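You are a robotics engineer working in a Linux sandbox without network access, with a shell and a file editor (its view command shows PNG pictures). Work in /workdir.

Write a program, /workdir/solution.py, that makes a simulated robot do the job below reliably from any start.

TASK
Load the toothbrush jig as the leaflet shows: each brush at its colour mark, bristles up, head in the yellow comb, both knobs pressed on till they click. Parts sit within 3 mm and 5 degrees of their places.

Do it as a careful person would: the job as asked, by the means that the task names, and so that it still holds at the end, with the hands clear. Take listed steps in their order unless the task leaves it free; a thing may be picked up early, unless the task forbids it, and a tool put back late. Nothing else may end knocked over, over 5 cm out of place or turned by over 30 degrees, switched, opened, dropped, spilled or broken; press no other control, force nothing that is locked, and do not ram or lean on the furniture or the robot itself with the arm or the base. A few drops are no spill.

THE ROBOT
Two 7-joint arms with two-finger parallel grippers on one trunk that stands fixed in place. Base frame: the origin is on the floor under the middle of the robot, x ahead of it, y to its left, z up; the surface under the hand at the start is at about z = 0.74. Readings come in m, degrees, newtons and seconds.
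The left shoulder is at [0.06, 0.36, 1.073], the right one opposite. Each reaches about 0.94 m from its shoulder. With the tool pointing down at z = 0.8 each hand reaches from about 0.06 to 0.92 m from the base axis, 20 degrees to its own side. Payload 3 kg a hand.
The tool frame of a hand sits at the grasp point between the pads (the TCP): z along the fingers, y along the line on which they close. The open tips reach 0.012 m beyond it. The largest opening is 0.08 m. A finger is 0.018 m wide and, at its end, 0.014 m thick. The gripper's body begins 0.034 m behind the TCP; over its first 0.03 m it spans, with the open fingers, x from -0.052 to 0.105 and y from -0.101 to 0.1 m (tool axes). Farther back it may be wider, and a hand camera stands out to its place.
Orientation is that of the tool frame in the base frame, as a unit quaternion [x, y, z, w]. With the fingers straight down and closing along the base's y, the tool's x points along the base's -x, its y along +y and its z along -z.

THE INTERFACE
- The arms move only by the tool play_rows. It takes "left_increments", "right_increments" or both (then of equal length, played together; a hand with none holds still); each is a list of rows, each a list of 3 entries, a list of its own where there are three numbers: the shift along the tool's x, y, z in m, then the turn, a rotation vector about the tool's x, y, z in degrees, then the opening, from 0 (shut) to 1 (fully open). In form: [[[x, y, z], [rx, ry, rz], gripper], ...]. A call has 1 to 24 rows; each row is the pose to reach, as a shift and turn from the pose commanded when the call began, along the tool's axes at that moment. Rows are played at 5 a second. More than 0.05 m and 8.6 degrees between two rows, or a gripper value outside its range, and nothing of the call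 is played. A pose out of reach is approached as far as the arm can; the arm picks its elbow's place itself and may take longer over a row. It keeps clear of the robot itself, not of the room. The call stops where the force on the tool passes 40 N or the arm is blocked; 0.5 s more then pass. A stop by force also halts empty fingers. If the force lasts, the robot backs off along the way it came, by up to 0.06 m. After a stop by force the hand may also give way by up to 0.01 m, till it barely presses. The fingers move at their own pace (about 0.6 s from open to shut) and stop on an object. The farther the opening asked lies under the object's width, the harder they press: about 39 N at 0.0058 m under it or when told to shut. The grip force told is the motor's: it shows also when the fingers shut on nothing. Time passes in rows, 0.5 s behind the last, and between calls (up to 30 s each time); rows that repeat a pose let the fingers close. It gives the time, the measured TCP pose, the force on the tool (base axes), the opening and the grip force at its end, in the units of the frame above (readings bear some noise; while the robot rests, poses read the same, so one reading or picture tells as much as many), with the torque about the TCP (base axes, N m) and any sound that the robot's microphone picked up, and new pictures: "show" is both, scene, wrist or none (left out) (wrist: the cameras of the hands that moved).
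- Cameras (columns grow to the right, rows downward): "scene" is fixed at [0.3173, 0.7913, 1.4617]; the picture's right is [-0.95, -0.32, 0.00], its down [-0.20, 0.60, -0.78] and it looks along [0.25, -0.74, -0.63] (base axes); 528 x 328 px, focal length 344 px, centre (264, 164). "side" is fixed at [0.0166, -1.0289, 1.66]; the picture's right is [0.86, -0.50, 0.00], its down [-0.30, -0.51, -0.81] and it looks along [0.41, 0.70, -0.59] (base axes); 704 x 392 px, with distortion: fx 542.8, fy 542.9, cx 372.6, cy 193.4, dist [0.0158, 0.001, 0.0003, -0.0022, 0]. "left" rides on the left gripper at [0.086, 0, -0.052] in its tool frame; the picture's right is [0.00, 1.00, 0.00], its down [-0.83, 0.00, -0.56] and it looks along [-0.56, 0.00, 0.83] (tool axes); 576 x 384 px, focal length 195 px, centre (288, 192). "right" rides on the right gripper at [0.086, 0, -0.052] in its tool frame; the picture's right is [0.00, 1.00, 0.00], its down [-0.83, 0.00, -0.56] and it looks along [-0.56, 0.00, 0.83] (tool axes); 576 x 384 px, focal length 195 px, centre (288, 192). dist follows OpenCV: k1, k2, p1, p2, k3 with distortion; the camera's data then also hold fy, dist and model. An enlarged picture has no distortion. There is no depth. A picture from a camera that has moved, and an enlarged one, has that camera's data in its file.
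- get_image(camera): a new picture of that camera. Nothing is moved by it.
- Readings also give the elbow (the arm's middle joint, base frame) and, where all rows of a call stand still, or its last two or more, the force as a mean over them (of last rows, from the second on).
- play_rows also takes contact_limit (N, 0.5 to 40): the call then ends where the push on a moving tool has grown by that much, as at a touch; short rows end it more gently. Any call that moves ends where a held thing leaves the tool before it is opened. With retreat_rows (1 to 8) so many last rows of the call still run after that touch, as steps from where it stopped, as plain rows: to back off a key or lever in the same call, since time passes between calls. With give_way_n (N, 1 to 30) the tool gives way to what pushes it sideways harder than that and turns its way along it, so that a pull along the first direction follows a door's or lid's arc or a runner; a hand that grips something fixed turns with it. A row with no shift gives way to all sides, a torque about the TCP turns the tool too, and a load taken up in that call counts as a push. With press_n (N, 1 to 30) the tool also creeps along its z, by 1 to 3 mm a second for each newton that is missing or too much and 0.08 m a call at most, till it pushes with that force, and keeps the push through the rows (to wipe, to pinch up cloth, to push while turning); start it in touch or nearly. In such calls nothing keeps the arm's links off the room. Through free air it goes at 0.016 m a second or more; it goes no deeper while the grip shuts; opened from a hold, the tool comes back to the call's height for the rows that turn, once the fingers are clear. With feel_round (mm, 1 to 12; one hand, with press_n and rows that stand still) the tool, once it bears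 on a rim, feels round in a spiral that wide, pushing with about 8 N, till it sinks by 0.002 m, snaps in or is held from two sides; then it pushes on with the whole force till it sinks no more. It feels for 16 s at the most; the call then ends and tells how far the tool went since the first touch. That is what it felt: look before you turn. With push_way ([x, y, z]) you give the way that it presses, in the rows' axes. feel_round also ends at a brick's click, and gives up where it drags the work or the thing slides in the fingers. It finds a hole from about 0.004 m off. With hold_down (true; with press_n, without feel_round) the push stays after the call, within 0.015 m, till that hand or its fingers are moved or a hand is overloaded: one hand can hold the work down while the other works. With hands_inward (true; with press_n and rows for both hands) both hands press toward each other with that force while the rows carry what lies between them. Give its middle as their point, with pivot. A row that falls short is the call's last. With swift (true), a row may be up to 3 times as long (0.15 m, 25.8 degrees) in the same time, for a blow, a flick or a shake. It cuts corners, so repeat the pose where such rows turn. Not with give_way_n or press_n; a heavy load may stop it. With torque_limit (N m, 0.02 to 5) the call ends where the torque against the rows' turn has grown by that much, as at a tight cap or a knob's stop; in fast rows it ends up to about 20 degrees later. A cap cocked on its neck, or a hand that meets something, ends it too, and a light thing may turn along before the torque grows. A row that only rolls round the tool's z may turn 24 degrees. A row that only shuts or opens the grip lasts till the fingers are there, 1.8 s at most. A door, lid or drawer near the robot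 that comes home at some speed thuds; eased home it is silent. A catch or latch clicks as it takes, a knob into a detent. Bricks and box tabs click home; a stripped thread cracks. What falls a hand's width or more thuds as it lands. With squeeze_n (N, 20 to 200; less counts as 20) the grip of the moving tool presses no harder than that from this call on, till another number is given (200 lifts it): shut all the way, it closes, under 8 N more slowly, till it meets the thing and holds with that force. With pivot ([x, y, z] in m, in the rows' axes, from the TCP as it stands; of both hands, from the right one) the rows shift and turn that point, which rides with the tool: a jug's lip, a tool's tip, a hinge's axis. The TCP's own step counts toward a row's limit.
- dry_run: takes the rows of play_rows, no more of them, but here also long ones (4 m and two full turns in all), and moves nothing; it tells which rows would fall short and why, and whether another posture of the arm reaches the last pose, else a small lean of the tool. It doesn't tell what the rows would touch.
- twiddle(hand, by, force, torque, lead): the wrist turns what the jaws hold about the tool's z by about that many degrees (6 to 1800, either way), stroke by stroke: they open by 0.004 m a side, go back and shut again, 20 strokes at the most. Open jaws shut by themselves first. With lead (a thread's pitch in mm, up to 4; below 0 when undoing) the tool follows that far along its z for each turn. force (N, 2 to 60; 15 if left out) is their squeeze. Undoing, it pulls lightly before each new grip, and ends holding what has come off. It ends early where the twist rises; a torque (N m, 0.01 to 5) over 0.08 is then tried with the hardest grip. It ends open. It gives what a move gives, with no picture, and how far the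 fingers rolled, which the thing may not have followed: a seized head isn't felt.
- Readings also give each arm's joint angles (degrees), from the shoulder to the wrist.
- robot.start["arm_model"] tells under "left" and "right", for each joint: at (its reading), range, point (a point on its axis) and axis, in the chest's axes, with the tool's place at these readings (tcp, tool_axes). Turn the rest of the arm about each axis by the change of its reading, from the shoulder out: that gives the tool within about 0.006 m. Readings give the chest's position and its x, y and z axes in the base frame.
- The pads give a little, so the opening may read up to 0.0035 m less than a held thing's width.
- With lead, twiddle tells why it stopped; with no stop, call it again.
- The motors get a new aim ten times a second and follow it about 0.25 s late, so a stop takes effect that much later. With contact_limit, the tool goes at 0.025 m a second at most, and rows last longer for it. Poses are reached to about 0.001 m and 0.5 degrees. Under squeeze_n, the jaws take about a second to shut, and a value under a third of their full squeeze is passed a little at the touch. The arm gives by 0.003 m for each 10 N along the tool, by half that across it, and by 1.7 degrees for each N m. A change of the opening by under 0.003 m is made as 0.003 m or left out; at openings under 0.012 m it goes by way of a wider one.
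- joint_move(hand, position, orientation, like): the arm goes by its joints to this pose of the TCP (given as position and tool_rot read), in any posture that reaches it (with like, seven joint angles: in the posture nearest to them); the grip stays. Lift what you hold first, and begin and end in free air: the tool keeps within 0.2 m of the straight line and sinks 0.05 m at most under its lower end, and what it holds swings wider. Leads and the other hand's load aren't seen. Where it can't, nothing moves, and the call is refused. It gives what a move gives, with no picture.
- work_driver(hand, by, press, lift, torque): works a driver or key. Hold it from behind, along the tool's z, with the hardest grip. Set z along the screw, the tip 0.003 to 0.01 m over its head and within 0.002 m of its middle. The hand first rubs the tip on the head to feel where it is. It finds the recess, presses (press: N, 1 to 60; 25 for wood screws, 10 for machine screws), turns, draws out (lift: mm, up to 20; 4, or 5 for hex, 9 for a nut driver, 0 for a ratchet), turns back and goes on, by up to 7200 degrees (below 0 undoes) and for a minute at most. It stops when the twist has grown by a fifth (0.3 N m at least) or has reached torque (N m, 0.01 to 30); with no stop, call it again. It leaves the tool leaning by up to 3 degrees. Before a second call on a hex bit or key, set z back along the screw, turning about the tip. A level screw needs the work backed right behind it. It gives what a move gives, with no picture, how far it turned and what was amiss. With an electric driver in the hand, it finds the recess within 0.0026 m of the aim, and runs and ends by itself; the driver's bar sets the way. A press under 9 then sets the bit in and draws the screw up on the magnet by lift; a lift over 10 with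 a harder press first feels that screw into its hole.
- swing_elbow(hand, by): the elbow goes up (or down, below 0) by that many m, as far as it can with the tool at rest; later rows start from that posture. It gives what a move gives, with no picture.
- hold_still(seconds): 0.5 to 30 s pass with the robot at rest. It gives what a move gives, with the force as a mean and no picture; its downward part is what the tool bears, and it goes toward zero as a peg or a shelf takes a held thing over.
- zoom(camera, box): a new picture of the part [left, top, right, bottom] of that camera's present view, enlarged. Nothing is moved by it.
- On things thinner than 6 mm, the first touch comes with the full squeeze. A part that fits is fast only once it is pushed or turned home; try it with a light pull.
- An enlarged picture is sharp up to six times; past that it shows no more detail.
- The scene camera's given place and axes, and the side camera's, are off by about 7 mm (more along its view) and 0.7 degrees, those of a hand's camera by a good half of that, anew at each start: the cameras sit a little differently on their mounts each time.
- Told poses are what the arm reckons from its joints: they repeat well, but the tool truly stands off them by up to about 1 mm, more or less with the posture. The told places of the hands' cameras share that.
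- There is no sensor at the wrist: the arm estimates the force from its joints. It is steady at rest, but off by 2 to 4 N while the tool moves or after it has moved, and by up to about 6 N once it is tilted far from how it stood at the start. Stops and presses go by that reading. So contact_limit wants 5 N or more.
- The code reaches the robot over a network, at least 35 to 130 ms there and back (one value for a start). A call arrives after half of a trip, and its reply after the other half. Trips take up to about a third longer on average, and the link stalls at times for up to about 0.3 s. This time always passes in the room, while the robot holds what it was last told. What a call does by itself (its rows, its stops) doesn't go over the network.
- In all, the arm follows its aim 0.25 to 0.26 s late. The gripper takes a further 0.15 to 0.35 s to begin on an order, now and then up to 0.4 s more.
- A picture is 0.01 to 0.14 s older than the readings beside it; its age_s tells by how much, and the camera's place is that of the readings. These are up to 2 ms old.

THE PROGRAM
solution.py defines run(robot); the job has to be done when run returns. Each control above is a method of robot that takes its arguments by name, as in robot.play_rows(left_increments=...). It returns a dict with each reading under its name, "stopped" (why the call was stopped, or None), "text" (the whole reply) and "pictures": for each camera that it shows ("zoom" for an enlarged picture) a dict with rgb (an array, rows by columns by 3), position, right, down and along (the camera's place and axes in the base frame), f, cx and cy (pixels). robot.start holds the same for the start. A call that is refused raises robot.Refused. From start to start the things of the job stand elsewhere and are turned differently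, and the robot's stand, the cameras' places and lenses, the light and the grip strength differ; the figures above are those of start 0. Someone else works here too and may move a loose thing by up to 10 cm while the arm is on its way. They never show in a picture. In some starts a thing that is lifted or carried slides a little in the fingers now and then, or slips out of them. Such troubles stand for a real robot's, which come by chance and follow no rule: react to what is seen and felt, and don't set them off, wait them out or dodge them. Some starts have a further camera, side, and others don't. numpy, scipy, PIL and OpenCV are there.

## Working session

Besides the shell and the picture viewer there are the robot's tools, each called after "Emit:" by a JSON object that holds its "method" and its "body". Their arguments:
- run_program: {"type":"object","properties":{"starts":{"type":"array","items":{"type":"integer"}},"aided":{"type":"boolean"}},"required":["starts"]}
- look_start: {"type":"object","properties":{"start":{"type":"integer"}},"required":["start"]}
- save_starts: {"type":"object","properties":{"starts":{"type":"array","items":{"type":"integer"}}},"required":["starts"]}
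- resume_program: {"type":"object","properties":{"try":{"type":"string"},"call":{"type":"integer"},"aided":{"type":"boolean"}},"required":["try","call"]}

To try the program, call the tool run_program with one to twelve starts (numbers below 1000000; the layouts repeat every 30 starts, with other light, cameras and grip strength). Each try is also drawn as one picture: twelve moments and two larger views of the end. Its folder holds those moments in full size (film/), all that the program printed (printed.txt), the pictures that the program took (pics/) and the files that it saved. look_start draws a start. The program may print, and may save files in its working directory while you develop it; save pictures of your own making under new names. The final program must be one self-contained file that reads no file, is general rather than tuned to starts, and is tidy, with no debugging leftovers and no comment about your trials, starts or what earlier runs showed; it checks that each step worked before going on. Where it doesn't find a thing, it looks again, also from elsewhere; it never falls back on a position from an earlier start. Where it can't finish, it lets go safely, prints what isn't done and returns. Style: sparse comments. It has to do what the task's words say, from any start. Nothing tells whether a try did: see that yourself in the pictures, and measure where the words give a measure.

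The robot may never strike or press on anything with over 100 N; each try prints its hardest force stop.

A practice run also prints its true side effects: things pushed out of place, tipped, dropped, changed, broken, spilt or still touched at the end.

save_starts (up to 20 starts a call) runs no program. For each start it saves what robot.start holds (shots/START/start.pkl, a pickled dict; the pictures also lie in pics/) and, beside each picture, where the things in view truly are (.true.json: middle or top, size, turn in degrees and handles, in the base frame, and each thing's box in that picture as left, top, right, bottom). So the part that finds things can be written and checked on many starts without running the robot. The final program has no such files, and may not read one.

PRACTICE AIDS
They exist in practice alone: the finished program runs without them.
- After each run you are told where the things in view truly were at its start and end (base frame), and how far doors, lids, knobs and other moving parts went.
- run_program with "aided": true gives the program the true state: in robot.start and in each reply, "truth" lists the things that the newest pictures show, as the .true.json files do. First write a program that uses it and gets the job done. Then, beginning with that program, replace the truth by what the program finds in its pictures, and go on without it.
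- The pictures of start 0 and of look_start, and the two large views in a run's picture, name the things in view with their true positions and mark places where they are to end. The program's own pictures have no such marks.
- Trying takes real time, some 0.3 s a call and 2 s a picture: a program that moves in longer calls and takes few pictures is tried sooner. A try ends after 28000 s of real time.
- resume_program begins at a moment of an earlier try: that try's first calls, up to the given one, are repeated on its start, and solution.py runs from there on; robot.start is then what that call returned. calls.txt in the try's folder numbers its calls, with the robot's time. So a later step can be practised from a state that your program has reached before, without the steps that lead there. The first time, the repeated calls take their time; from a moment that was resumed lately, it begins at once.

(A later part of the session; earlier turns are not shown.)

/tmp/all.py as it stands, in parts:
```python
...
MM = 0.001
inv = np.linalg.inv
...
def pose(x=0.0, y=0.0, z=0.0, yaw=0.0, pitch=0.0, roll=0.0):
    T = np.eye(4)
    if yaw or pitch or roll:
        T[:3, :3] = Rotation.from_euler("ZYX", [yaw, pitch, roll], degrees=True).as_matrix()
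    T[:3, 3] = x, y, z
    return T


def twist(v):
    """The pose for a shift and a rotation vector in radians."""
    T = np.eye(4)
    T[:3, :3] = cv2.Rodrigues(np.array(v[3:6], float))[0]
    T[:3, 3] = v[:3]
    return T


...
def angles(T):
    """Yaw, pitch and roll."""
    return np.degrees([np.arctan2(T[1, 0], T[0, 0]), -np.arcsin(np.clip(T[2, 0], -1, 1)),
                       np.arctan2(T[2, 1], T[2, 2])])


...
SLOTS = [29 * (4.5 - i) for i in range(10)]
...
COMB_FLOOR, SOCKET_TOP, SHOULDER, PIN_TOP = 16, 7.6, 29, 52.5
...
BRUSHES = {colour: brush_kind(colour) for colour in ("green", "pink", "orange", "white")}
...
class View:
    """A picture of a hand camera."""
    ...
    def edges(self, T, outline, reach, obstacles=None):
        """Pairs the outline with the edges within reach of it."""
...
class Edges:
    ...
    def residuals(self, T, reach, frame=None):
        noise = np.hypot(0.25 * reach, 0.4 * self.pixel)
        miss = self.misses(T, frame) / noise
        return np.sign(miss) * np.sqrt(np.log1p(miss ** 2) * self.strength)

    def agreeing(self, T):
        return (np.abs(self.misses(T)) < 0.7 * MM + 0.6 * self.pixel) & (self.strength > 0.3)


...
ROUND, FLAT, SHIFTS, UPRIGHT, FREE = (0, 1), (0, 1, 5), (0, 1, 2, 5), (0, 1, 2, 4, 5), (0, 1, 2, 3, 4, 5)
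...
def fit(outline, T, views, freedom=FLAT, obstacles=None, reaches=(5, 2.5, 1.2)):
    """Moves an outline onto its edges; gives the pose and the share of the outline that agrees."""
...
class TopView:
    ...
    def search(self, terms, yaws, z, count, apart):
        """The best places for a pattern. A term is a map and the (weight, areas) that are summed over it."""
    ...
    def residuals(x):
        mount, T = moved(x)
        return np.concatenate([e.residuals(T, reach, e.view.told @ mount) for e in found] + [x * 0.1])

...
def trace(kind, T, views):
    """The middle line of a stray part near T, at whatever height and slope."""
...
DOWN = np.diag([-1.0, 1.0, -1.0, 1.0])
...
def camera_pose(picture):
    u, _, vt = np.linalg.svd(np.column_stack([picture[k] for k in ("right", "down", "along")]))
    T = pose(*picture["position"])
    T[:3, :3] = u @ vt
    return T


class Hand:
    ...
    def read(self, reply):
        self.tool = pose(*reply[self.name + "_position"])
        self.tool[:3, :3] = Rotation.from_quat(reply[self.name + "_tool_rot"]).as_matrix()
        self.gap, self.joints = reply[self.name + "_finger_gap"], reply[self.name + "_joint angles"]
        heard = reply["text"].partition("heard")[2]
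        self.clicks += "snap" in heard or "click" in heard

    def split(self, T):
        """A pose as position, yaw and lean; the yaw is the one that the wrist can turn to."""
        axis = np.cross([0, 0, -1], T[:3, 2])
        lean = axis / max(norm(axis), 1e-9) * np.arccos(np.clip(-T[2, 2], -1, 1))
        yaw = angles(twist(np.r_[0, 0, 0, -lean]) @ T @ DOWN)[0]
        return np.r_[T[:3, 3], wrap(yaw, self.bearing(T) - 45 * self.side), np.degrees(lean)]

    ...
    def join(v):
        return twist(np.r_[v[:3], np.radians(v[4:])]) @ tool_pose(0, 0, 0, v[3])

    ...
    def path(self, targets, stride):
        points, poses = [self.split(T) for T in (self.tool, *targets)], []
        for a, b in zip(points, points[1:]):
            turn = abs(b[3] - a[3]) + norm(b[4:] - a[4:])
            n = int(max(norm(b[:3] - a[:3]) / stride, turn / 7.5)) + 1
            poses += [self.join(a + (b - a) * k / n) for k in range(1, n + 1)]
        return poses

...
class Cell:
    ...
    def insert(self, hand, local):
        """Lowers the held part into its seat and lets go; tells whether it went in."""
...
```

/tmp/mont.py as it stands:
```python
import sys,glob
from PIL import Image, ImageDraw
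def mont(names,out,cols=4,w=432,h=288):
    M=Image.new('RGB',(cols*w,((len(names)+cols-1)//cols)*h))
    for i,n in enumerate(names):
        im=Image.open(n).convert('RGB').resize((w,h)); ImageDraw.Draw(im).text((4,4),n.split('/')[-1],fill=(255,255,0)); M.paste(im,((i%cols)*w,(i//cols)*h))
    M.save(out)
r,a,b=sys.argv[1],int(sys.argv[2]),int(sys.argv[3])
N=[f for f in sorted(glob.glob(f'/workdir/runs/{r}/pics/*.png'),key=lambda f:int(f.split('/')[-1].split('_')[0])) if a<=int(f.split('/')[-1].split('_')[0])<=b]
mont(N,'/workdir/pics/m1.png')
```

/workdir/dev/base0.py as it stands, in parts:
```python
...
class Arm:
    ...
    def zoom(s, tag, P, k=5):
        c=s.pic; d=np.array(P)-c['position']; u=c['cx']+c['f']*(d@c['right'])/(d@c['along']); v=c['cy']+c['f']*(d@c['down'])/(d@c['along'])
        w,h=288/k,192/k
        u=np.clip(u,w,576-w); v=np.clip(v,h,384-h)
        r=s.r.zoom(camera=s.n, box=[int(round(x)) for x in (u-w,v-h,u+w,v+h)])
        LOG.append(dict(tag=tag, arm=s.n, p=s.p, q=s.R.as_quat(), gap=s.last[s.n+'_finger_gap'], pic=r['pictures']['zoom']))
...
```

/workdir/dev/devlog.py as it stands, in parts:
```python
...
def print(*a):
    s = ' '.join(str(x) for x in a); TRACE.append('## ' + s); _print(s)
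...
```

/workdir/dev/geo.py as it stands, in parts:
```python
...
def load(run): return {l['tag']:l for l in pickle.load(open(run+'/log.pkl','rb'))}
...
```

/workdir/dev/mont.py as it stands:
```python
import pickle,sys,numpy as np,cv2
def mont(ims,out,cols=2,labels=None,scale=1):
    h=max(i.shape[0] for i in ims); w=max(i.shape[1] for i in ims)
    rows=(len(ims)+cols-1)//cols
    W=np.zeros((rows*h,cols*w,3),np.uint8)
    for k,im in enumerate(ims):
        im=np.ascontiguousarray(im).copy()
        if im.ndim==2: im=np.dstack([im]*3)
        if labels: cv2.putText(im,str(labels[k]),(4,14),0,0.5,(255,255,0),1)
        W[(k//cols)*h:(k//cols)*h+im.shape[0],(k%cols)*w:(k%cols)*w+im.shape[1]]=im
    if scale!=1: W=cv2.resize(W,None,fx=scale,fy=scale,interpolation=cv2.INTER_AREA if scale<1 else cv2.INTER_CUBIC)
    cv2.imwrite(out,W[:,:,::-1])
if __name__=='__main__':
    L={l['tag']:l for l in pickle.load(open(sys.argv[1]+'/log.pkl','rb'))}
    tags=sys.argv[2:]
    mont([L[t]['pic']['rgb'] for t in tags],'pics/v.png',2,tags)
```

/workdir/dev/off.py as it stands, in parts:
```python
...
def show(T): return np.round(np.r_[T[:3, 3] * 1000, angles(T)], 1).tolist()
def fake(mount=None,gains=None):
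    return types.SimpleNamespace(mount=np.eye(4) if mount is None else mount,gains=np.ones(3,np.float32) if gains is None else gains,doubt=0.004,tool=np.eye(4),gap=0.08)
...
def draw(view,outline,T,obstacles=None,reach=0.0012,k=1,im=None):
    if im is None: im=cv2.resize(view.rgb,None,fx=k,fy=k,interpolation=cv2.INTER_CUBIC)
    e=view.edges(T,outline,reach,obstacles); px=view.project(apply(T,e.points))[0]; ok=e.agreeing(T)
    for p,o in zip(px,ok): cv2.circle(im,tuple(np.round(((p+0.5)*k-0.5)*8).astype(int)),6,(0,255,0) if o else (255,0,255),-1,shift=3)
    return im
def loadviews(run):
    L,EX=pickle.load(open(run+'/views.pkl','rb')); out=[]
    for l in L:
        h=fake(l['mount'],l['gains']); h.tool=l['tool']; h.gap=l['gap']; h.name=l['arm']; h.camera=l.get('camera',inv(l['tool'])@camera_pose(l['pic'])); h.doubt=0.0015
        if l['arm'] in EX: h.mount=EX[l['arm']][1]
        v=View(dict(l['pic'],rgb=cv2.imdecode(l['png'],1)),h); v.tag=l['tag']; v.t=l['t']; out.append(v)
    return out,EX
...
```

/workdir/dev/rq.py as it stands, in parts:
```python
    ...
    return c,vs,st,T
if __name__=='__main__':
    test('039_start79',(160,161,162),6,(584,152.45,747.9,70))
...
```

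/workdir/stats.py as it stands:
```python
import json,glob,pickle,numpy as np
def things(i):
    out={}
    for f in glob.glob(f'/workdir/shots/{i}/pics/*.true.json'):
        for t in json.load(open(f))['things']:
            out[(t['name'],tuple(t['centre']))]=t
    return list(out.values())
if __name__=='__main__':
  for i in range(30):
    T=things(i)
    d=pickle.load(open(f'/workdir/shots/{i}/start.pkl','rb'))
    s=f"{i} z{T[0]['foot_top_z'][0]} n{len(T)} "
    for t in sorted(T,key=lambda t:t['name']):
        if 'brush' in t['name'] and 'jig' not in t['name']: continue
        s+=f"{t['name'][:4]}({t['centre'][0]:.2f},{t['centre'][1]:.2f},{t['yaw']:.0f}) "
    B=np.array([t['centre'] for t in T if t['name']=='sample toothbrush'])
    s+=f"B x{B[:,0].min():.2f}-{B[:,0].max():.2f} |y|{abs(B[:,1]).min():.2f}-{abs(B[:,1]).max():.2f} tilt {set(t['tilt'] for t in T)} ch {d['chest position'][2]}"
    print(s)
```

View /workdir/pics/v.png

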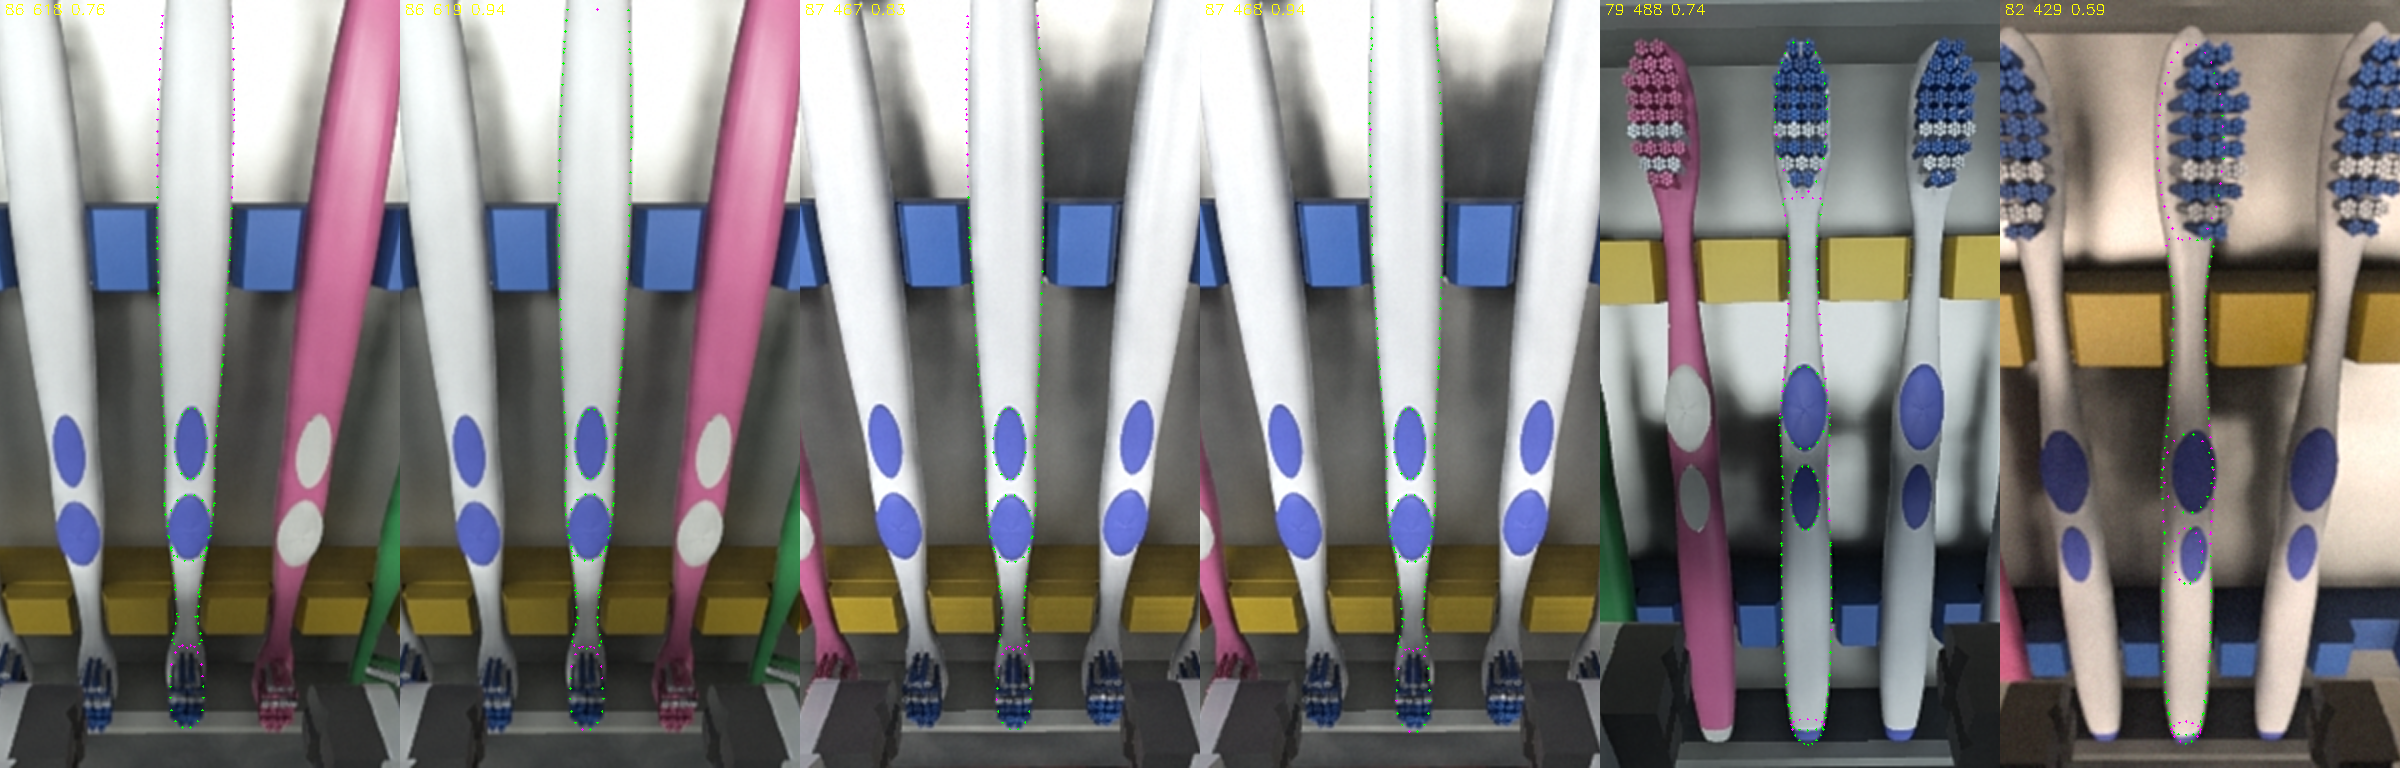

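```bash
cd /workdir/dev; cat > /tmp/we.py <<'E'
import sys; sys.path.insert(0,'/workdir/dev')
from off import *
from PIL import Image
def offline(run,ref,name,arm,gap=0.045):
    V,EX=ref; h=[v for v in V if v.hand.name==arm][0].hand
    j=json.load(open(f'/workdir/runs/{run}/pics/{name}.json')); j['rgb']=np.array(Image.open(f'/workdir/runs/{run}/pics/{name}.png').convert('RGB'))
    g=fake(EX[arm][1],h.gains); g.camera=h.camera; g.tool=camera_pose(j)@inv(h.camera); g.gap=gap; g.doubt=0.0015
    return View(j,g),EX[arm][0]
ref=loadviews('/workdir/runs/042_start103')
for name in ('297_zoom','312_zoom','390_zoom','548_zoom'):
    v,jig=offline('041_start103',ref,name,'right')
    y=min(SLOTS,key=lambda y:abs(jig[1,3]+y*MM-v.tool[1,3])); T=jig@pose(0,y*MM,COMB_FLOOR*MM)
    O=BRUSHES['white'].outline
    for fr in (FLAT,UPRIGHT):
        S,a=fit(O,T,[v],fr); print(name,y,round(a,2),show(inv(T)@S))
ref=loadviews('/workdir/runs/042_start110')
for f in sorted(glob.glob('/workdir/runs/041_start110/pics/*zoom.png')):
    name=f.split('/')[-1][:-4]
    for arm in ('left','right'):
        v,jig=offline('041_start110',ref,name,arm)
        y=min(SLOTS,key=lambda y:abs(jig[1,3]+y*MM-v.tool[1,3])); T=jig@pose(0,y*MM,COMB_FLOOR*MM)
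        if abs(y)<50 and abs(v.tool[2,3]-0.826)<0.012 and abs(v.tool[0,3]-0.68)<0.05:
            print(name,arm,y,[(round(float(a),2),show(inv(T)@S)) for S,a in (fit(O,T,[v],fr) for fr in (FLAT,UPRIGHT))])
E
python3 /tmp/we.py | cut -c1-170
```

```text
297_zoom -14.5 0.85 [0.1, -0.1, 0.0, -0.4, -0.0, 0.0]
297_zoom -14.5 0.85 [0.2, -0.1, 0.1, -0.4, 0.3, -0.0]
312_zoom -43.5 0.96 [0.8, 0.4, 0.0, 0.2, -0.0, 0.0]
312_zoom -43.5 0.94 [1.1, 0.3, 0.0, 0.3, -2.2, -0.0]
390_zoom -43.5 0.76 [0.7, 1.1, 0.0, -0.5, -0.0, 0.0]
390_zoom -43.5 0.79 [0.9, 1.1, 0.8, -0.5, -1.8, 0.0]
548_zoom -43.5 0.96 [0.6, -0.1, 0.0, 0.1, -0.0, 0.0]
548_zoom -43.5 0.96 [0.9, -0.0, -0.0, 0.1, -2.4, -0.0]
218_zoom left 43.5 [(0.71, [2.3, -1.1, 0.0, 0.6, -0.0, 0.0]), (0.76, [2.2, -1.2, -0.3, 0.4, 0.8, 0.0])]
218_zoom right 43.5 [(0.5, [-1.3, -0.8, 0.0, -0.5, -0.0, 0.0]), (0.7, [3.3, -1.3, 7.8, 0.0, 2.7, -0.0])]
253_zoom left 43.5 [(0.78, [4.4, -0.6, 0.0, 0.1, -0.0, 0.0]), (0.84, [6.3, -0.6, -3.0, 0.3, -1.4, -0.0])]
253_zoom right 43.5 [(0.65, [6.4, 2.2, 0.0, 0.1, -0.0, 0.0]), (0.77, [2.0, 2.0, 8.7, 0.3, 1.4, 0.0])]
306_zoom left 43.5 [(0.88, [0.3, -0.0, 0.0, 0.3, -0.0, 0.0]), (0.88, [0.4, -0.1, 0.6, 0.3, -3.0, 0.0])]
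306_zoom right 43.5 [(0.6, [-2.9, 1.8, 0.0, 0.1, -0.0, 0.0]), (0.8, [-2.4, 2.3, 11.7, 0.2, -0.0, -0.0])]
321_zoom left 14.5 [(0.95, [0.1, 0.6, 0.0, 0.2, -0.0, 0.0]), (0.92, [0.4, 0.6, 0.7, 0.1, -3.2, 0.0])]
321_zoom right 14.5 [(0.61, [-3.8, 2.6, 0.0, -0.2, -0.0, 0.0]), (0.86, [-4.1, 2.9, 11.6, -0.0, -0.4, 0.0])]
337_zoom left -14.5 [(0.55, [-2.3, -1.1, 0.0, -0.3, -0.0, 0.0]), (0.93, [5.7, -1.6, -12.8, 0.4, -3.4, -0.0])]
337_zoom right -14.5 [(0.94, [1.0, 0.7, 0.0, 0.1, -0.0, 0.0]), (0.94, [1.3, 0.7, 0.6, 0.1, -2.8, -0.0])]
351_zoom left -43.5 [(0.53, [-2.0, -1.0, 0.0, -0.3, -0.0, 0.0]), (0.93, [5.4, -1.5, -12.9, 0.4, -3.7, -0.0])]
351_zoom right -43.5 [(0.94, [0.6, 0.8, 0.0, 0.1, -0.0, 0.0]), (0.94, [1.1, 0.8, 0.2, 0.1, -3.1, -0.0])]
411_zoom left 43.5 [(0.89, [0.0, 0.6, 0.0, -0.3, -0.0, 0.0]), (0.91, [0.1, 0.6, 0.8, -0.3, -2.8, 0.0])]
411_zoom right 43.5 [(0.62, [-3.1, 2.7, 0.0, -0.4, -0.0, 0.0]), (0.82, [-2.6, 2.9, 11.5, -0.5, 0.0, -0.0])]
413_zoom left 14.5 [(0.93, [0.3, 0.8, 0.0, -0.3, -0.0, 0.0]), (0.93, [0.5, 0.8, 0.7, -0.4, -3.2, 0.0])]
413_zoom right 14.5 [(0.56, [-3.7, 2.9, 0.0, -0.7, -0.0, 0.0]), (0.85, [-4.1, 3.1, 11.6, -0.5, -0.2, -0.0])]
426_zoom left -43.5 [(0.47, [3.9, -1.1, 0.0, -0.3, -0.0, 0.0]), (0.94, [5.6, -1.6, -12.9, -0.0, -3.2, 0.0])]
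426_zoom right -43.5 [(0.95, [0.9, 0.8, 0.0, -0.3, -0.0, 0.0]), (0.94, [1.3, 0.8, 0.4, -0.3, -3.0, 0.0])]
428_zoom left -14.5 [(0.47, [4.6, -0.9, 0.0, -0.2, -0.0, 0.0]), (0.93, [6.1, -1.3, -13.0, -0.0, -3.1, 0.0])]
428_zoom right -14.5 [(0.94, [1.3, 0.9, 0.0, -0.3, -0.0, 0.0]), (0.92, [1.6, 0.9, 0.2, -0.3, -1.8, 0.0])]
```

```bash
cd /workdir/dev; cat > /tmp/wf.py <<'E'
exec(open('/tmp/we.py').read().split("ref=loadviews")[0])
ims=[];lab=[]
O=BRUSHES['white'].outline
for run,r,items in (('041_start103','042_start103',(('312_zoom','right'),('390_zoom','right'))),('041_start110','042_start110',(('218_zoom','left'),('253_zoom','left'),('306_zoom','left')))):
    ref=loadviews('/workdir/runs/'+r)
    for name,arm in items:
        v,jig=offline(run,ref,name,arm)
        y=min(SLOTS,key=lambda y:abs(jig[1,3]+y*MM-v.tool[1,3])); T=jig@pose(0,y*MM,COMB_FLOOR*MM)
        S,a=fit(O,T,[v],FLAT); ims.append(draw(v,O,S,None,k=2)[:,376:776]); lab.append(f'{name} {a:.2f}')
mont(ims,'/workdir/pics/v.png',5,lab)
E
python3 /tmp/wf.py
```

```text
(no output)
```

View /workdir/pics/v.png

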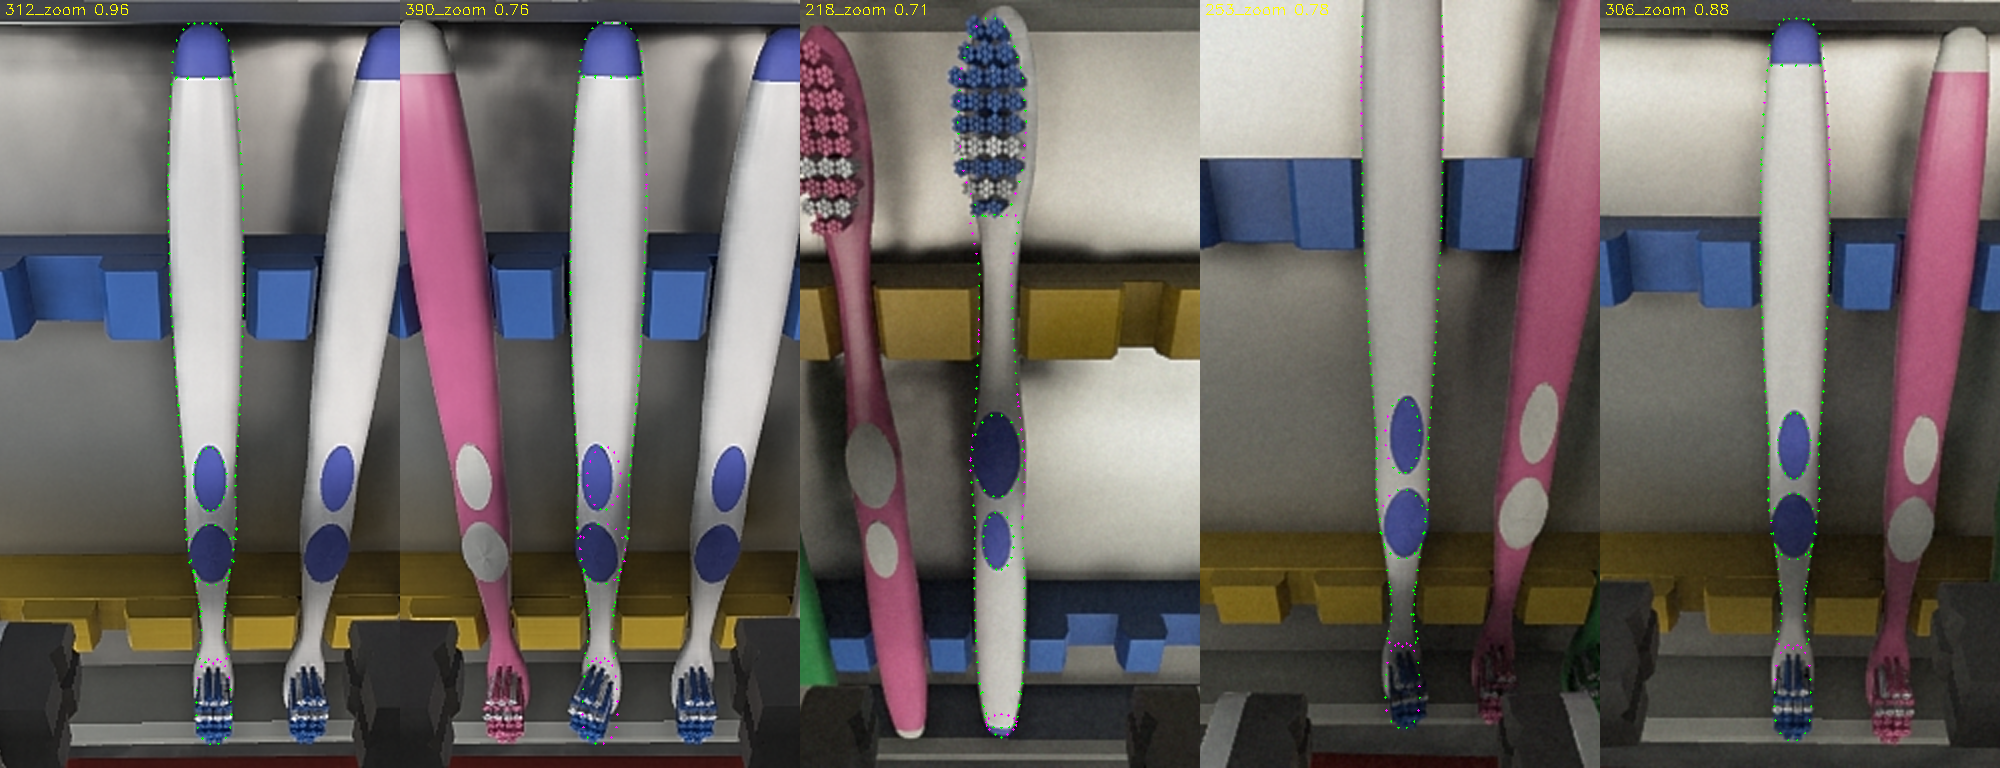

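```bash
cd /workdir/dev; nproc; cat > /tmp/wr.py <<'E'
exec(open('/tmp/we.py').read().split("ref=loadviews")[0])
from multiprocessing import Pool
AX=pose(z=5.5*MM)
def fitroll(O,T,vs):
    def moved(x): return T@AX@twist(np.array([x[0],x[1],0,x[2]*60,0,x[3]*10])*MM)@inv(AX)
    T0=T
    for reach in np.array((3,2,1.2))*MM:
        found=[v.edges(T,O,reach) for v in vs]
        T=moved(least_squares(lambda x:np.concatenate([e.residuals(moved(x),reach) for e in found]+[x*0.4]),np.zeros(4),diff_step=1e-3,xtol=1e-3,ftol=1e-4,max_nfev=15).x)
    return T,np.concatenate([e.agreeing(T) for e in found]).mean()
def work(run):
    rows=[]
    try: V,EX=loadviews(run); F=EX['fits']
    except Exception as e: return rows
    for i,f in enumerate(F[:-1]):
        if f['kind'].endswith(' brush') and tuple(f['freedom'])==FLAT and tuple(f['reaches'])==(5,2.5,1.2) and len(f['own'][0])==1 and abs(f['T'][2,3]-0.766)<0.003 and len(f['views'])==1:
            v=V[f['views'][0]]; v.own=f['own'][0]
            S,a=fitroll(KINDS[f['kind']].outline,f['S'],[v])
            y=(f['T'][1,3]-EX['left'][0][1,3])/MM
            rows.append((run[11+3:],i,f['kind'],int(round(4.5-y/29)),v.hand.name,abs(round(angles(v.tool@DOWN)[0]/180)*180),round(float(f['a']),2),round(float(a),2),round(float(angles(S)[2]),1),v.t))
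    return rows
if __name__=='__main__':
    runs=[r for p in sys.argv[1:] for r in sorted(glob.glob('/workdir/runs/'+p+'*'))]
    R=[r for rows in Pool(4).map(work,runs) for r in rows]
    pickle.dump(R,open('/tmp/rolls.pkl','wb')); print(len(R))
E
OMP_NUM_THREADS=1 python3 /tmp/wr.py 035 036 037 038 039 040 042; python3 - <<'E'
import pickle,numpy as np,collections
R=pickle.load(open('/tmp/rolls.pkl','rb'))
seen=set(); first=collections.defaultdict(list); later=collections.defaultdict(list)
for r in R:
    k=(r[0],r[3]); (later if k in seen else first)[(r[2],r[5])].append(r[8]); seen.add(k)
for n,d in (('first',first),('later',later)):
    for k in sorted(d): print(n,k,len(d[k]),np.percentile(d[k],[0,5,25,50,75,95,100]).round(1))
last={}
for r in R: last[(r[0],r[3])]=r
print(len(last)); 
for r in last.values():
    if abs(r[8])>3.5: print(r)
E
```

```text
2
1546
first ('green brush', 0) 47 [-4.2 -2.1 -1.3 -0.7 -0.2  0.9  1.7]
first ('green brush', 180) 41 [-3.1 -2.  -1.1 -0.1  0.3  1.   1.6]
first ('orange brush', 0) 39 [-2.5 -2.  -1.2 -0.4  0.6  1.6  2.1]
first ('orange brush', 180) 36 [-4.8 -2.1 -1.7 -1.2  0.4  1.5  6.9]
first ('pink brush', 0) 30 [-2.6 -1.9 -1.5 -1.1 -0.5  0.3  0.5]
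first ('pink brush', 180) 52 [-4.5 -2.4 -1.5 -0.8 -0.1  1.5  2. ]
first ('white brush', 0) 105 [-2.8 -2.  -1.4 -0.9 -0.4  0.2  1. ]
first ('white brush', 180) 58 [-1.8 -0.8 -0.4 -0.1  0.1  0.5  0.9]
later ('green brush', 0) 204 [-15.4  -2.8  -1.6  -1.    0.    5.1  14.5]
later ('green brush', 180) 128 [-13.7  -3.6  -1.6  -0.2   0.7   2.5  12.4]
later ('orange brush', 0) 77 [-5.5 -4.4 -2.7 -1.4 -0.4  1.2 12.5]
later ('orange brush', 180) 42 [-2.8 -2.6 -1.5 -0.6  0.5  3.2 12.7]
later ('pink brush', 0) 93 [-16.   -2.9  -1.8  -1.2  -0.7   0.2  41.6]
later ('pink brush', 180) 126 [-14.5  -3.1  -1.9  -1.   -0.    0.8  12.1]
later ('white brush', 0) 314 [-17.6  -4.9  -1.3  -0.8  -0.1   8.7  37.3]
later ('white brush', 180) 154 [-2.  -1.3 -0.5 -0.2  0.2  6.1 16. ]
408
('035_start60', 412, 'green brush', 0, 'left', 0, 0.93, 0.94, 5.4, 1108.6)
('035_start60', 413, 'green brush', 1, 'left', 0, 0.92, 0.92, 4.0, 1108.6)
('035_start60', 415, 'white brush', 3, 'left', 0, 0.87, 0.87, -5.4, 1108.6)
('035_start60', 421, 'orange brush', 9, 'right', 0, 0.87, 0.88, -4.2, 1117.3)
('035_start61', 520, 'green brush', 0, 'left', 0, 0.93, 0.92, 5.1, 1241.8)
('035_start61', 522, 'green brush', 1, 'left', 0, 0.93, 0.92, 3.9, 1241.8)
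('035_start61', 523, 'white brush', 3, 'left', 0, 0.87, 0.88, -6.3, 1241.8)
('035_start61', 524, 'white brush', 4, 'left', 0, 0.75, 0.77, -3.9, 1241.8)
('035_start61', 528, 'orange brush', 8, 'right', 0, 0.85, 0.85, -4.4, 1251.4)
('035_start62', 307, 'green brush', 0, 'left', 0, 0.93, 0.91, 5.4, 807.4)
('035_start62', 306, 'green brush', 1, 'left', 0, 0.91, 0.91, 5.8, 807.4)
('035_start62', 309, 'white brush', 3, 'left', 0, 0.88, 0.88, -5.1, 807.4)
('035_start62', 313, 'white brush', 5, 'right', 0, 0.8, 0.82, 3.7, 816.7)
('035_start63', 513, 'green brush', 0, 'left', 0, 0.91, 0.9, 5.0, 1311.3)
('035_start63', 512, 'green brush', 1, 'left', 0, 0.91, 0.89, 4.0, 1311.3)
('035_start63', 515, 'white brush', 3, 'left', 0, 0.85, 0.86, -6.3, 1311.3)
('035_start63', 516, 'white brush', 4, 'left', 0, 0.75, 0.83, 8.6, 1311.3)
('035_start63', 520, 'orange brush', 8, 'right', 0, 0.85, 0.85, -4.2, 1322.6)
('035_start63', 519, 'orange brush', 9, 'right', 0, 0.88, 0.88, -3.7, 1322.6)
('035_start65', 379, 'green brush', 0, 'left', 0, 0.92, 0.91, 6.2, 1139.7)
('035_start65', 383, 'green brush', 1, 'left', 0, 0.92, 0.91, 5.2, 1139.7)
('035_start65', 382, 'white brush', 3, 'left', 0, 0.9, 0.89, -6.4, 1139.7)
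('035_start65', 381, 'white brush', 4, 'left', 0, 0.8, 0.81, -4.9, 1139.7)
('035_start65', 386, 'white brush', 6, 'right', 0, 0.82, 0.91, 13.4, 1149.0)
('035_start65', 388, 'orange brush', 8, 'right', 0, 0.87, 0.85, -3.6, 1149.0)
('036_start62', 575, 'green brush', 0, 'left', 0, 0.93, 0.91, 5.1, 1366.3)
('036_start62', 574, 'green brush', 1, 'left', 0, 0.92, 0.9, 4.6, 1366.3)
('036_start62', 577, 'white brush', 3, 'left', 0, 0.86, 0.87, -5.2, 1366.3)
('036_start62', 578, 'white brush', 4, 'left', 0, 0.82, 0.87, 8.8, 1366.3)
('036_start62', 579, 'white brush', 6, 'right', 0, 0.87, 0.88, 4.2, 1375.8)
('036_start62', 582, 'orange brush', 8, 'right', 0, 0.73, 0.86, 12.5, 1375.8)
('036_start64', 398, 'green brush', 0, 'left', 0, 0.92, 0.91, 3.9, 1030.3)
('036_start64', 401, 'white brush', 3, 'left', 0, 0.89, 0.92, -8.1, 1030.3)
('036_start64', 402, 'white brush', 4, 'left', 0, 0.73, 0.71, -8.8, 1030.3)
('036_start64', 404, 'white brush', 6, 'right', 0, 0.77, 0.92, 14.3, 1039.9)
('036_start64', 407, 'orange brush', 8, 'right', 0, 0.9, 0.86, -4.6, 1039.9)
('036_start64', 406, 'orange brush', 9, 'right', 0, 0.89, 0.89, -4.3, 1039.9)
('036_start66', 660, 'green brush', 0, 'left', 0, 0.89, 0.89, 5.7, 1705.8)
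('036_start66', 664, 'green brush', 1, 'left', 0, 0.9, 0.91, 4.3, 1705.8)
('036_start66', 662, 'white brush', 3, 'left', 0, 0.8, 0.84, 8.8, 1705.8)
('036_start66', 663, 'white brush', 4, 'left', 0, 0.71, 0.72, -7.3, 1705.8)
('036_start66', 669, 'orange brush', 8, 'right', 0, 0.91, 0.9, -4.1, 1715.2)
('036_start68', 265, 'green brush', 0, 'left', 0, 0.93, 0.93, 5.5, 796.3)
('036_start68', 269, 'green brush', 1, 'left', 0, 0.92, 0.91, 5.0, 796.3)
('036_start68', 268, 'white brush', 3, 'left', 0, 0.89, 0.9, -6.1, 796.3)
('036_start68', 267, 'white brush', 4, 'left', 0, 0.8, 0.81, -4.8, 796.3)
('036_start68', 271, 'white brush', 6, 'right', 0, 0.78, 0.87, 14.2, 805.9)
('036_start68', 274, 'pink brush', 7, 'right', 0, 0.83, 0.89, 15.1, 805.9)
('036_start68', 272, 'orange brush', 8, 'right', 0, 0.85, 0.84, -3.9, 805.9)
('036_start69', 460, 'green brush', 0, 'left', 0, 0.95, 0.94, 4.1, 1188.7)
('036_start69', 462, 'white brush', 3, 'left', 0, 0.91, 0.91, -4.9, 1188.7)
('036_start69', 461, 'white brush', 4, 'left', 0, 0.78, 0.76, -5.2, 1188.7)
('036_start69', 466, 'white brush', 5, 'right', 0, 0.76, 0.9, 17.3, 1199.4)
('036_start69', 465, 'orange brush', 8, 'right', 0, 0.84, 0.82, -5.5, 1199.4)
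('036_start69', 468, 'orange brush', 9, 'right', 0, 0.89, 0.87, -4.9, 1199.4)
('036_start70', 396, 'green brush', 0, 'left', 0, 0.89, 0.92, 11.7, 1075.8)
('036_start70', 397, 'green brush', 1, 'left', 0, 0.92, 0.92, 3.8, 1075.8)
('036_start70', 398, 'white brush', 3, 'left', 0, 0.86, 0.9, -5.0, 1075.8)
('036_start70', 400, 'white brush', 4, 'left', 0, 0.77, 0.81, 7.4, 1075.8)
('036_start70', 404, 'orange brush', 9, 'right', 0, 0.84, 0.84, -4.4, 1085.4)
('036_start71', 745, 'green brush', 0, 'left', 0, 0.92, 0.93, 3.9, 1739.0)
('036_start71', 746, 'green brush', 1, 'left', 0, 0.92, 0.91, 3.9, 1739.0)
('036_start71', 748, 'white brush', 3, 'left', 0, 0.89, 0.9, -4.9, 1739.0)
('036_start71', 751, 'orange brush', 9, 'right', 0, 0.88, 0.86, -3.7, 1749.8)
('037_start62', 497, 'green brush', 1, 'left', 180, 0.79, 0.84, -13.7, 1347.3)
('037_start70', 1206, 'white brush', 3, 'left', 0, 0.62, 0.69, 37.3, 2966.7)
('037_start71', 572, 'green brush', 0, 'right', 180, 0.81, 0.85, 12.2, 1786.4)
('037_start71', 566, 'pink brush', 2, 'left', 180, 0.78, 0.82, -14.1, 1766.3)
('037_start72', 474, 'green brush', 1, 'left', 0, 0.8, 0.9, -15.4, 1287.6)
('038_start66', 631, 'pink brush', 2, 'left', 180, 0.79, 0.8, -8.3, 1569.3)
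('038_start69', 942, 'green brush', 0, 'left', 180, 0.83, 0.85, -4.1, 2189.9)
('038_start73', 662, 'pink brush', 7, 'right', 0, 0.91, 0.91, -3.7, 1762.1)
('038_start74', 395, 'pink brush', 2, 'left', 180, 0.94, 0.91, -3.6, 1079.5)
('038_start75', 378, 'pink brush', 2, 'left', 0, 0.86, 0.9, -12.0, 1076.1)
('038_start75', 380, 'orange brush', 8, 'left', 180, 0.85, 0.86, 7.3, 1084.9)
('039_start78', 607, 'green brush', 0, 'left', 180, 0.87, 0.81, -3.7, 1597.1)
('039_start82', 663, 'white brush', 5, 'right', 180, 0.82, 0.83, 5.8, 1749.8)
('040_start84', 530, 'pink brush', 2, 'left', 180, 0.81, 0.84, -10.1, 1497.6)
('040_start86', 424, 'orange brush', 8, 'right', 180, 0.79, 0.83, 12.7, 1208.1)
('040_start88', 477, 'pink brush', 2, 'left', 0, 0.71, 0.74, -11.7, 1537.0)
('040_start89', 1214, 'pink brush', 7, 'right', 180, 0.84, 0.86, 12.1, 2696.6)
```

```bash
cd /workdir; f=$(ls shots/*/pics/*scene*.true.json | head -1); python3 -c "
import json,sys; d=json.load(open('$f')); print(json.dumps([t for t in (d if isinstance(d,list) else d.get('things',d)) if 'tooth' in str(t)][0]))"; cd dev; cat > /tmp/wg.py <<'E'
import re,glob,collections,numpy as np,pickle
G=collections.defaultdict(list); use=collections.Counter()
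for f in sorted(glob.glob('/workdir/runs/03[5-9]*/trace.txt')+glob.glob('/workdir/runs/04*/trace.txt')):
    cur=None
    for l in open(f):
        w=l.split()
        if l.startswith('#  direct') and w[3]=='brush': cur=(float(w[5]),float(w[6]),float(w[7])); use[cur]+=1
        elif cur and not l.startswith('#'):
            m=re.search(r'gap ([\d.]+) grip ([\d.]+)',l)
            if float(m[2])>20: G[cur[0]].append(float(m[1])); cur=None
for k in sorted(G): print(k,len(G[k]),np.percentile(G[k],[0,25,50,75,100]))
print(use.most_common(25))
R=pickle.load(open('/tmp/rolls.pkl','rb'))
prev={}
for r in R:
    k=(r[0],r[3])
    if r[0]>='037' and k in prev and abs(r[8])>7 and abs(prev[k][8])<5:
        ev=[];t=0
        for l in open('/workdir/runs/'+r[0]+'/trace.txt'):
            if not l.startswith('#'): t=float(l.split()[0])
            elif prev[k][9]<=t<=r[9] and re.match(r'#  (direct \w+ brush|DROP|BACK)',l): ev.append(' '.join(l.split()[1:8]).replace('direct ','').replace('brush ','')[:28])
        print(r[0],r[2],r[3],r[8],ev[:5])
    prev[k]=r
E
python3 /tmp/wg.py
```

```text
{"name": "sample toothbrush", "centre": [0.458, 0.307, 0.749], "size": [0.186, 0.014, 0.018], "yaw": 116.0, "tilt": 0, "foot_top_z": [0.74, 0.758], "box": [266, 231, 281, 297]}
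-22.0 9 [11.7 11.7 11.8 11.9 12.1]
-15.0 105 [11.2 11.5 11.6 11.8 11.9]
-8.0 395 [10.6 11.1 11.2 11.3 11.5]
0.0 3 [10.8  10.85 10.9  10.95 11.  ]
8.0 2 [10.4  10.45 10.5  10.55 10.6 ]
16.0 2 [10.7 10.7 10.7 10.7 10.7]
26.0 5 [0.  7.5 9.6 9.8 9.9]
[((-8.0, 0.0, 0.0), 376), ((-15.0, 0.0, 0.0), 99), ((-8.0, -8.0, 0.0), 14), ((0.0, 0.0, 0.0), 9), ((-22.0, 0.0, 0.0), 7), ((-15.0, -8.0, 0.0), 6), ((8.0, 0.0, 0.0), 3), ((26.0, 0.0, 0.0), 3), ((-8.0, -16.0, 0.0), 2), ((-22.0, -8.0, 0.0), 2), ((-8.0, 8.0, 5.0), 2), ((-8.0, -8.0, 5.0), 1), ((-8.0, 0.0, 5.0), 1), ((-15.0, -32.0, 0.0), 1), ((-22.0, 8.0, 0.0), 1), ((26.0, 24.0, -5.0), 1), ((-8.0, 8.0, 0.0), 1), ((26.0, 16.0, 5.0), 1), ((-8.0, 24.0, 0.0), 1), ((-22.0, -16.0, 0.0), 1), ((-15.0, -16.0, 0.0), 1), ((16.0, 0.0, 0.0), 1), ((16.0, 16.0, 0.0), 1), ((-15.0, 0.0, -5.0), 1), ((0.0, 8.0, 0.0), 1)]
037_start62 green brush 1 -13.1 ['orange right -8 0 0', 'orange right -15 0 0', 'BACK green brush']
037_start67 white brush 4 16.7 ['white right -8 0 0', 'white right -8 0 0', 'DROP white [621.13, -231.58,']
037_start67 white brush 6 11.2 ['pink right -22 -8 0', 'orange left -8 -8 0', 'orange right -15 0 0', 'BACK pink brush', 'pink left -8 0 0']
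037_start70 green brush 1 -13.7 ['pink left -8 0 0', 'BACK pink brush', 'white left -8 0 0', 'DROP white [654.79, 77.74, 8', 'green left -15 0 0']
037_start70 white brush 3 -15.5 ['white right -8 0 0', 'pink right -8 0 0', 'orange left -8 -8 0', 'orange right -15 0 0', 'BACK pink brush']
037_start70 green brush 1 14.5 ['white right -8 0 0', 'pink right -8 0 0', 'orange left -8 -8 0', 'orange right -15 0 0', 'BACK pink brush']
037_start71 white brush 4 11.9 ['white right -8 0 0', 'white right -8 0 0', 'pink right -8 0 0', 'DROP pink [720.57, -129.86, ', 'pink right -8 0 0']
037_start71 pink brush 2 -14.5 ['pink right -8 0 0', 'orange left -8 0 0', 'orange right -15 0 0', 'BACK green brush']
037_start71 green brush 0 12.4 ['pink right -8 0 0', 'orange left -8 0 0', 'orange right -15 0 0', 'BACK green brush']
037_start72 green brush 1 -14.9 ['white left -8 0 0', 'pink right -8 0 0', 'BACK pink brush', 'orange left -8 0 0', 'orange right -15 0 0']
038_start66 pink brush 2 -8.3 ['orange right -8 0 0', 'orange right -15 0 0', 'BACK green brush']
038_start73 white brush 3 8.4 ['white right -8 0 0', 'white right -8 0 0', 'BACK white brush']
038_start75 pink brush 2 -12.0 ['pink right -8 0 0', 'orange left -8 0 0', 'orange right -15 0 0', 'BACK green brush']
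038_start75 orange brush 8 7.3 ['orange right -15 0 0', 'BACK green brush']
038_start76 white brush 6 15.5 ['pink right -8 0 0', 'orange left -15 0 0', 'DROP orange [715.84, 28.23, ']
038_start76 white brush 4 10.2 ['white right -8 0 0', 'white right -8 0 0', 'pink right -8 0 0', 'orange left -15 0 0', 'DROP orange [715.84, 28.23, ']
039_start82 white brush 4 16.0 ['white right -8 0 0', 'white right -8 0 0']
039_start82 white brush 5 9.5 ['white left -8 0 0', 'white right -8 0 0', 'pink right -8 0 0', 'DROP pink [718.81, -118.62, ']
040_start84 white brush 3 8.0 ['white right -8 0 0', 'white right -8 0 0', 'DROP white [656.09, -81.73, ']
040_start84 pink brush 7 15.0 ['orange left -8 0 0', 'orange right -15 0 0', 'DROP orange [680.19, -130.25', 'orange left -15 0 0']
040_start84 pink brush 2 -10.1 ['orange left -15 0 0', 'BACK green brush']
040_start86 orange brush 8 12.7 ['orange right -15 0 0', 'BACK green brush']
040_start86 green brush 0 -13.6 ['DROP red bar [768.56, 143.07']
040_start88 pink brush 2 -16.0 ['orange right 26 0 0', 'BACK green brush']
040_start89 white brush 5 11.2 ['white right -8 0 0', 'pink right -8 0 0', 'DROP pink [745.39, -151.8, 8', 'pink right -8 0 0']
040_start89 pink brush 7 12.1 ['orange right -8 0 0', 'orange right -15 0 0', 'BACK orange brush', 'BACK green brush']
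```

```bash
cd /workdir; awk '$1>=255 && $1<=300' runs/041_start103/calls.txt | tr '\n' ';' | sed 's/ s play_rows/p/g; s/ s get_image/ IMG/g; s/ s zoom/ ZOOM/g'; echo; python3 - <<'E'
# map picture numbers to calls
import os
L=[l.split() for l in open('/workdir/runs/041_start103/calls.txt')]
P=sorted((int(f.split('_')[0]),f) for f in os.listdir('/workdir/runs/041_start103/pics') if f.endswith('png') and not f.startswith('000'))
C=[l for l in L if l[3] in('get_image','zoom')]
print([(c[0],c[1],p[1]) for c,p in zip(C,P) if 295<=p[0]<=335])
E
cat > solution.py <<'E'
def run(robot):
    r = robot.get_image(camera="scene")
    for t in r["truth"]:
        if "tooth" in t["name"]: print(t["centre"], t["yaw"], t["tilt"], t["size"], t["foot_top_z"])
    print(r["right_position"], r["right_finger_gap"])
E
```

```text
255 443.5 IMG;256 445.1p;257 446.4p;258 447.8p;259 449.2p;260 450.2p;261 450.3 ZOOM;262 454.2p;263 454.3 ZOOM;264 455.4p;265 457.1p;266 458.3p;267 459.7p;268 463.5p;269 463.6 IMG;270 464.8p;271 466.3p;272 467.6p;273 469.0p;274 470.5p;275 470.6 ZOOM;276 475.1p;277 476.1p;278 476.2 ZOOM;279 477.8p;280 479.5p;281 480.7p;282 482.1p;283 486.8p;284 486.9 IMG;285 488.1p;286 489.5p;287 490.8p;288 492.2p;289 493.7p;290 493.8 ZOOM;291 499.2p;292 500.2p;293 504.6p;294 504.7 ZOOM;295 506.1p;296 507.7p;297 510.5p;298 511.5p;299 511.6 IMG;300 515.2p;
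[('261', '450.3', '297_zoom.png'), ('263', '454.3', '299_zoom.png'), ('269', '463.6', '306_right.png'), ('275', '470.6', '312_zoom.png'), ('278', '476.2', '315_zoom.png'), ('284', '486.9', '321_right.png'), ('290', '493.8', '328_zoom.png'), ('294', '504.7', '332_zoom.png')]
```

Emit:
{"method": "resume_program", "body": {"try": "041_start103", "call": 292, "aided": true}}

```text
start 103: the program crashed; ended at 500 s after 1 calls; force stops 0; side effects: none; picture: runs/043_start103/film.png
truly, at the start (base frame, m): handle comb middle [0.5, -0.017, 0.753], turned -69.0 degrees; neck comb middle [0.824, -0.02, 0.753], turned -90.0 degrees; sample toothbrush middle [0.497, 0.269, 0.749], turned -129.0 degrees; sample toothbrush middle [0.421, -0.31, 0.749], turned -81.0 degrees; sample toothbrush middle [0.675, 0.374, 0.749], turned 91.0 degrees; sample toothbrush middle [0.539, -0.276, 0.749], turned -78.0 degrees; sample toothbrush middle [0.884, 0.273, 0.749], turned -24.0 degrees; sample toothbrush middle [0.761, -0.278, 0.749], turned 85.0 degrees; sample toothbrush middle [0.598, 0.328, 0.749], turned 81.0 degrees; sample toothbrush middle [0.857, -0.343, 0.749], turned 107.0 degrees; sample toothbrush middle [0.661, -0.297, 0.749], turned -64.0 degrees; sample toothbrush middle [0.753, 0.454, 0.749], turned -118.0 degrees; keeper bar middle [0.871, 0.035, 0.745], turned -91.0 degrees; push knob middle [0.399, 0.082, 0.749], turned 2.0 degrees; push knob middle [0.399, -0.102, 0.749], turned 55.0 degrees
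truly, at the end (base frame, m): handle comb middle [0.635, 0.051, 0.763], turned -90.0 degrees; neck comb middle [0.732, 0.051, 0.763], turned -90.0 degrees; sample toothbrush middle [0.684, 0.182, 0.775], turned 0.0 degrees; sample toothbrush middle [0.683, 0.153, 0.775], turned 0.0 degrees; sample toothbrush middle [0.684, 0.124, 0.775], turned 0.0 degrees; sample toothbrush middle [0.684, 0.037, 0.775], turned 0.0 degrees; sample toothbrush middle [0.683, 0.065, 0.775], turned 0.0 degrees; sample toothbrush middle [0.684, 0.007, 0.776], turned 0.0 degrees; sample toothbrush middle [0.684, 0.095, 0.775], turned 0.0 degrees; sample toothbrush middle [0.683, -0.022, 0.775], turned 0.0 degrees; sample toothbrush middle [0.661, -0.297, 0.749], turned -64.0 degrees; sample toothbrush middle [0.753, 0.454, 0.749], turned -118.0 degrees; keeper bar middle [0.871, 0.035, 0.745], turned -91.0 degrees; push knob middle [0.399, 0.082, 0.749], turned 2.0 degrees; push knob middle [0.399, -0.102, 0.749], turned 55.0 degrees
[0.684, 0.182, 0.775] 0.0 0 [0.186, 0.014, 0.018] [0.766, 0.784]
[0.683, 0.153, 0.775] 0.0 0 [0.186, 0.014, 0.018] [0.766, 0.784]
[0.684, 0.124, 0.775] 0.0 0 [0.186, 0.014, 0.018] [0.766, 0.784]
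[0.684, 0.037, 0.775] 0.0 0 [0.186, 0.014, 0.018] [0.766, 0.784]
[0.683, 0.065, 0.775] 0.0 0 [0.186, 0.014, 0.018] [0.766, 0.784]
[0.684, 0.007, 0.776] 0.0 19 [0.186, 0.014, 0.018] [0.764, 0.787]
[0.684, 0.095, 0.775] 0.0 0 [0.186, 0.014, 0.018] [0.766, 0.784]
[0.683, -0.022, 0.775] 0.0 0 [0.186, 0.014, 0.018] [0.766, 0.784]
[0.661, -0.297, 0.749] -64.0 0 [0.186, 0.014, 0.018] [0.74, 0.758]
[0.753, 0.454, 0.749] -118.0 0 [0.186, 0.014, 0.018] [0.74, 0.758]
Traceback (most recent call last):
  File "solution.py", line 5, in run
    print(r["right_position"], r["right_finger_gap"])
          ~^^^^^^^^^^^^^^^^^^
KeyError: 'right_position'
```

```bash
cd /workdir; cat > solution.py <<'E'
def run(robot):
    s = robot.start
    print({k: s[k] for k in s if k.startswith("right_") and "joint" not in k})
    r = robot.get_image(camera="scene")
    for t in r["truth"]:
        if "tooth" in t["name"] and abs(t["centre"][1]) < 0.04: print(t["centre"], t["yaw"], t["tilt"], t["foot_top_z"])
    robot.get_image(camera="right")
E
```

```text
(no output)
```

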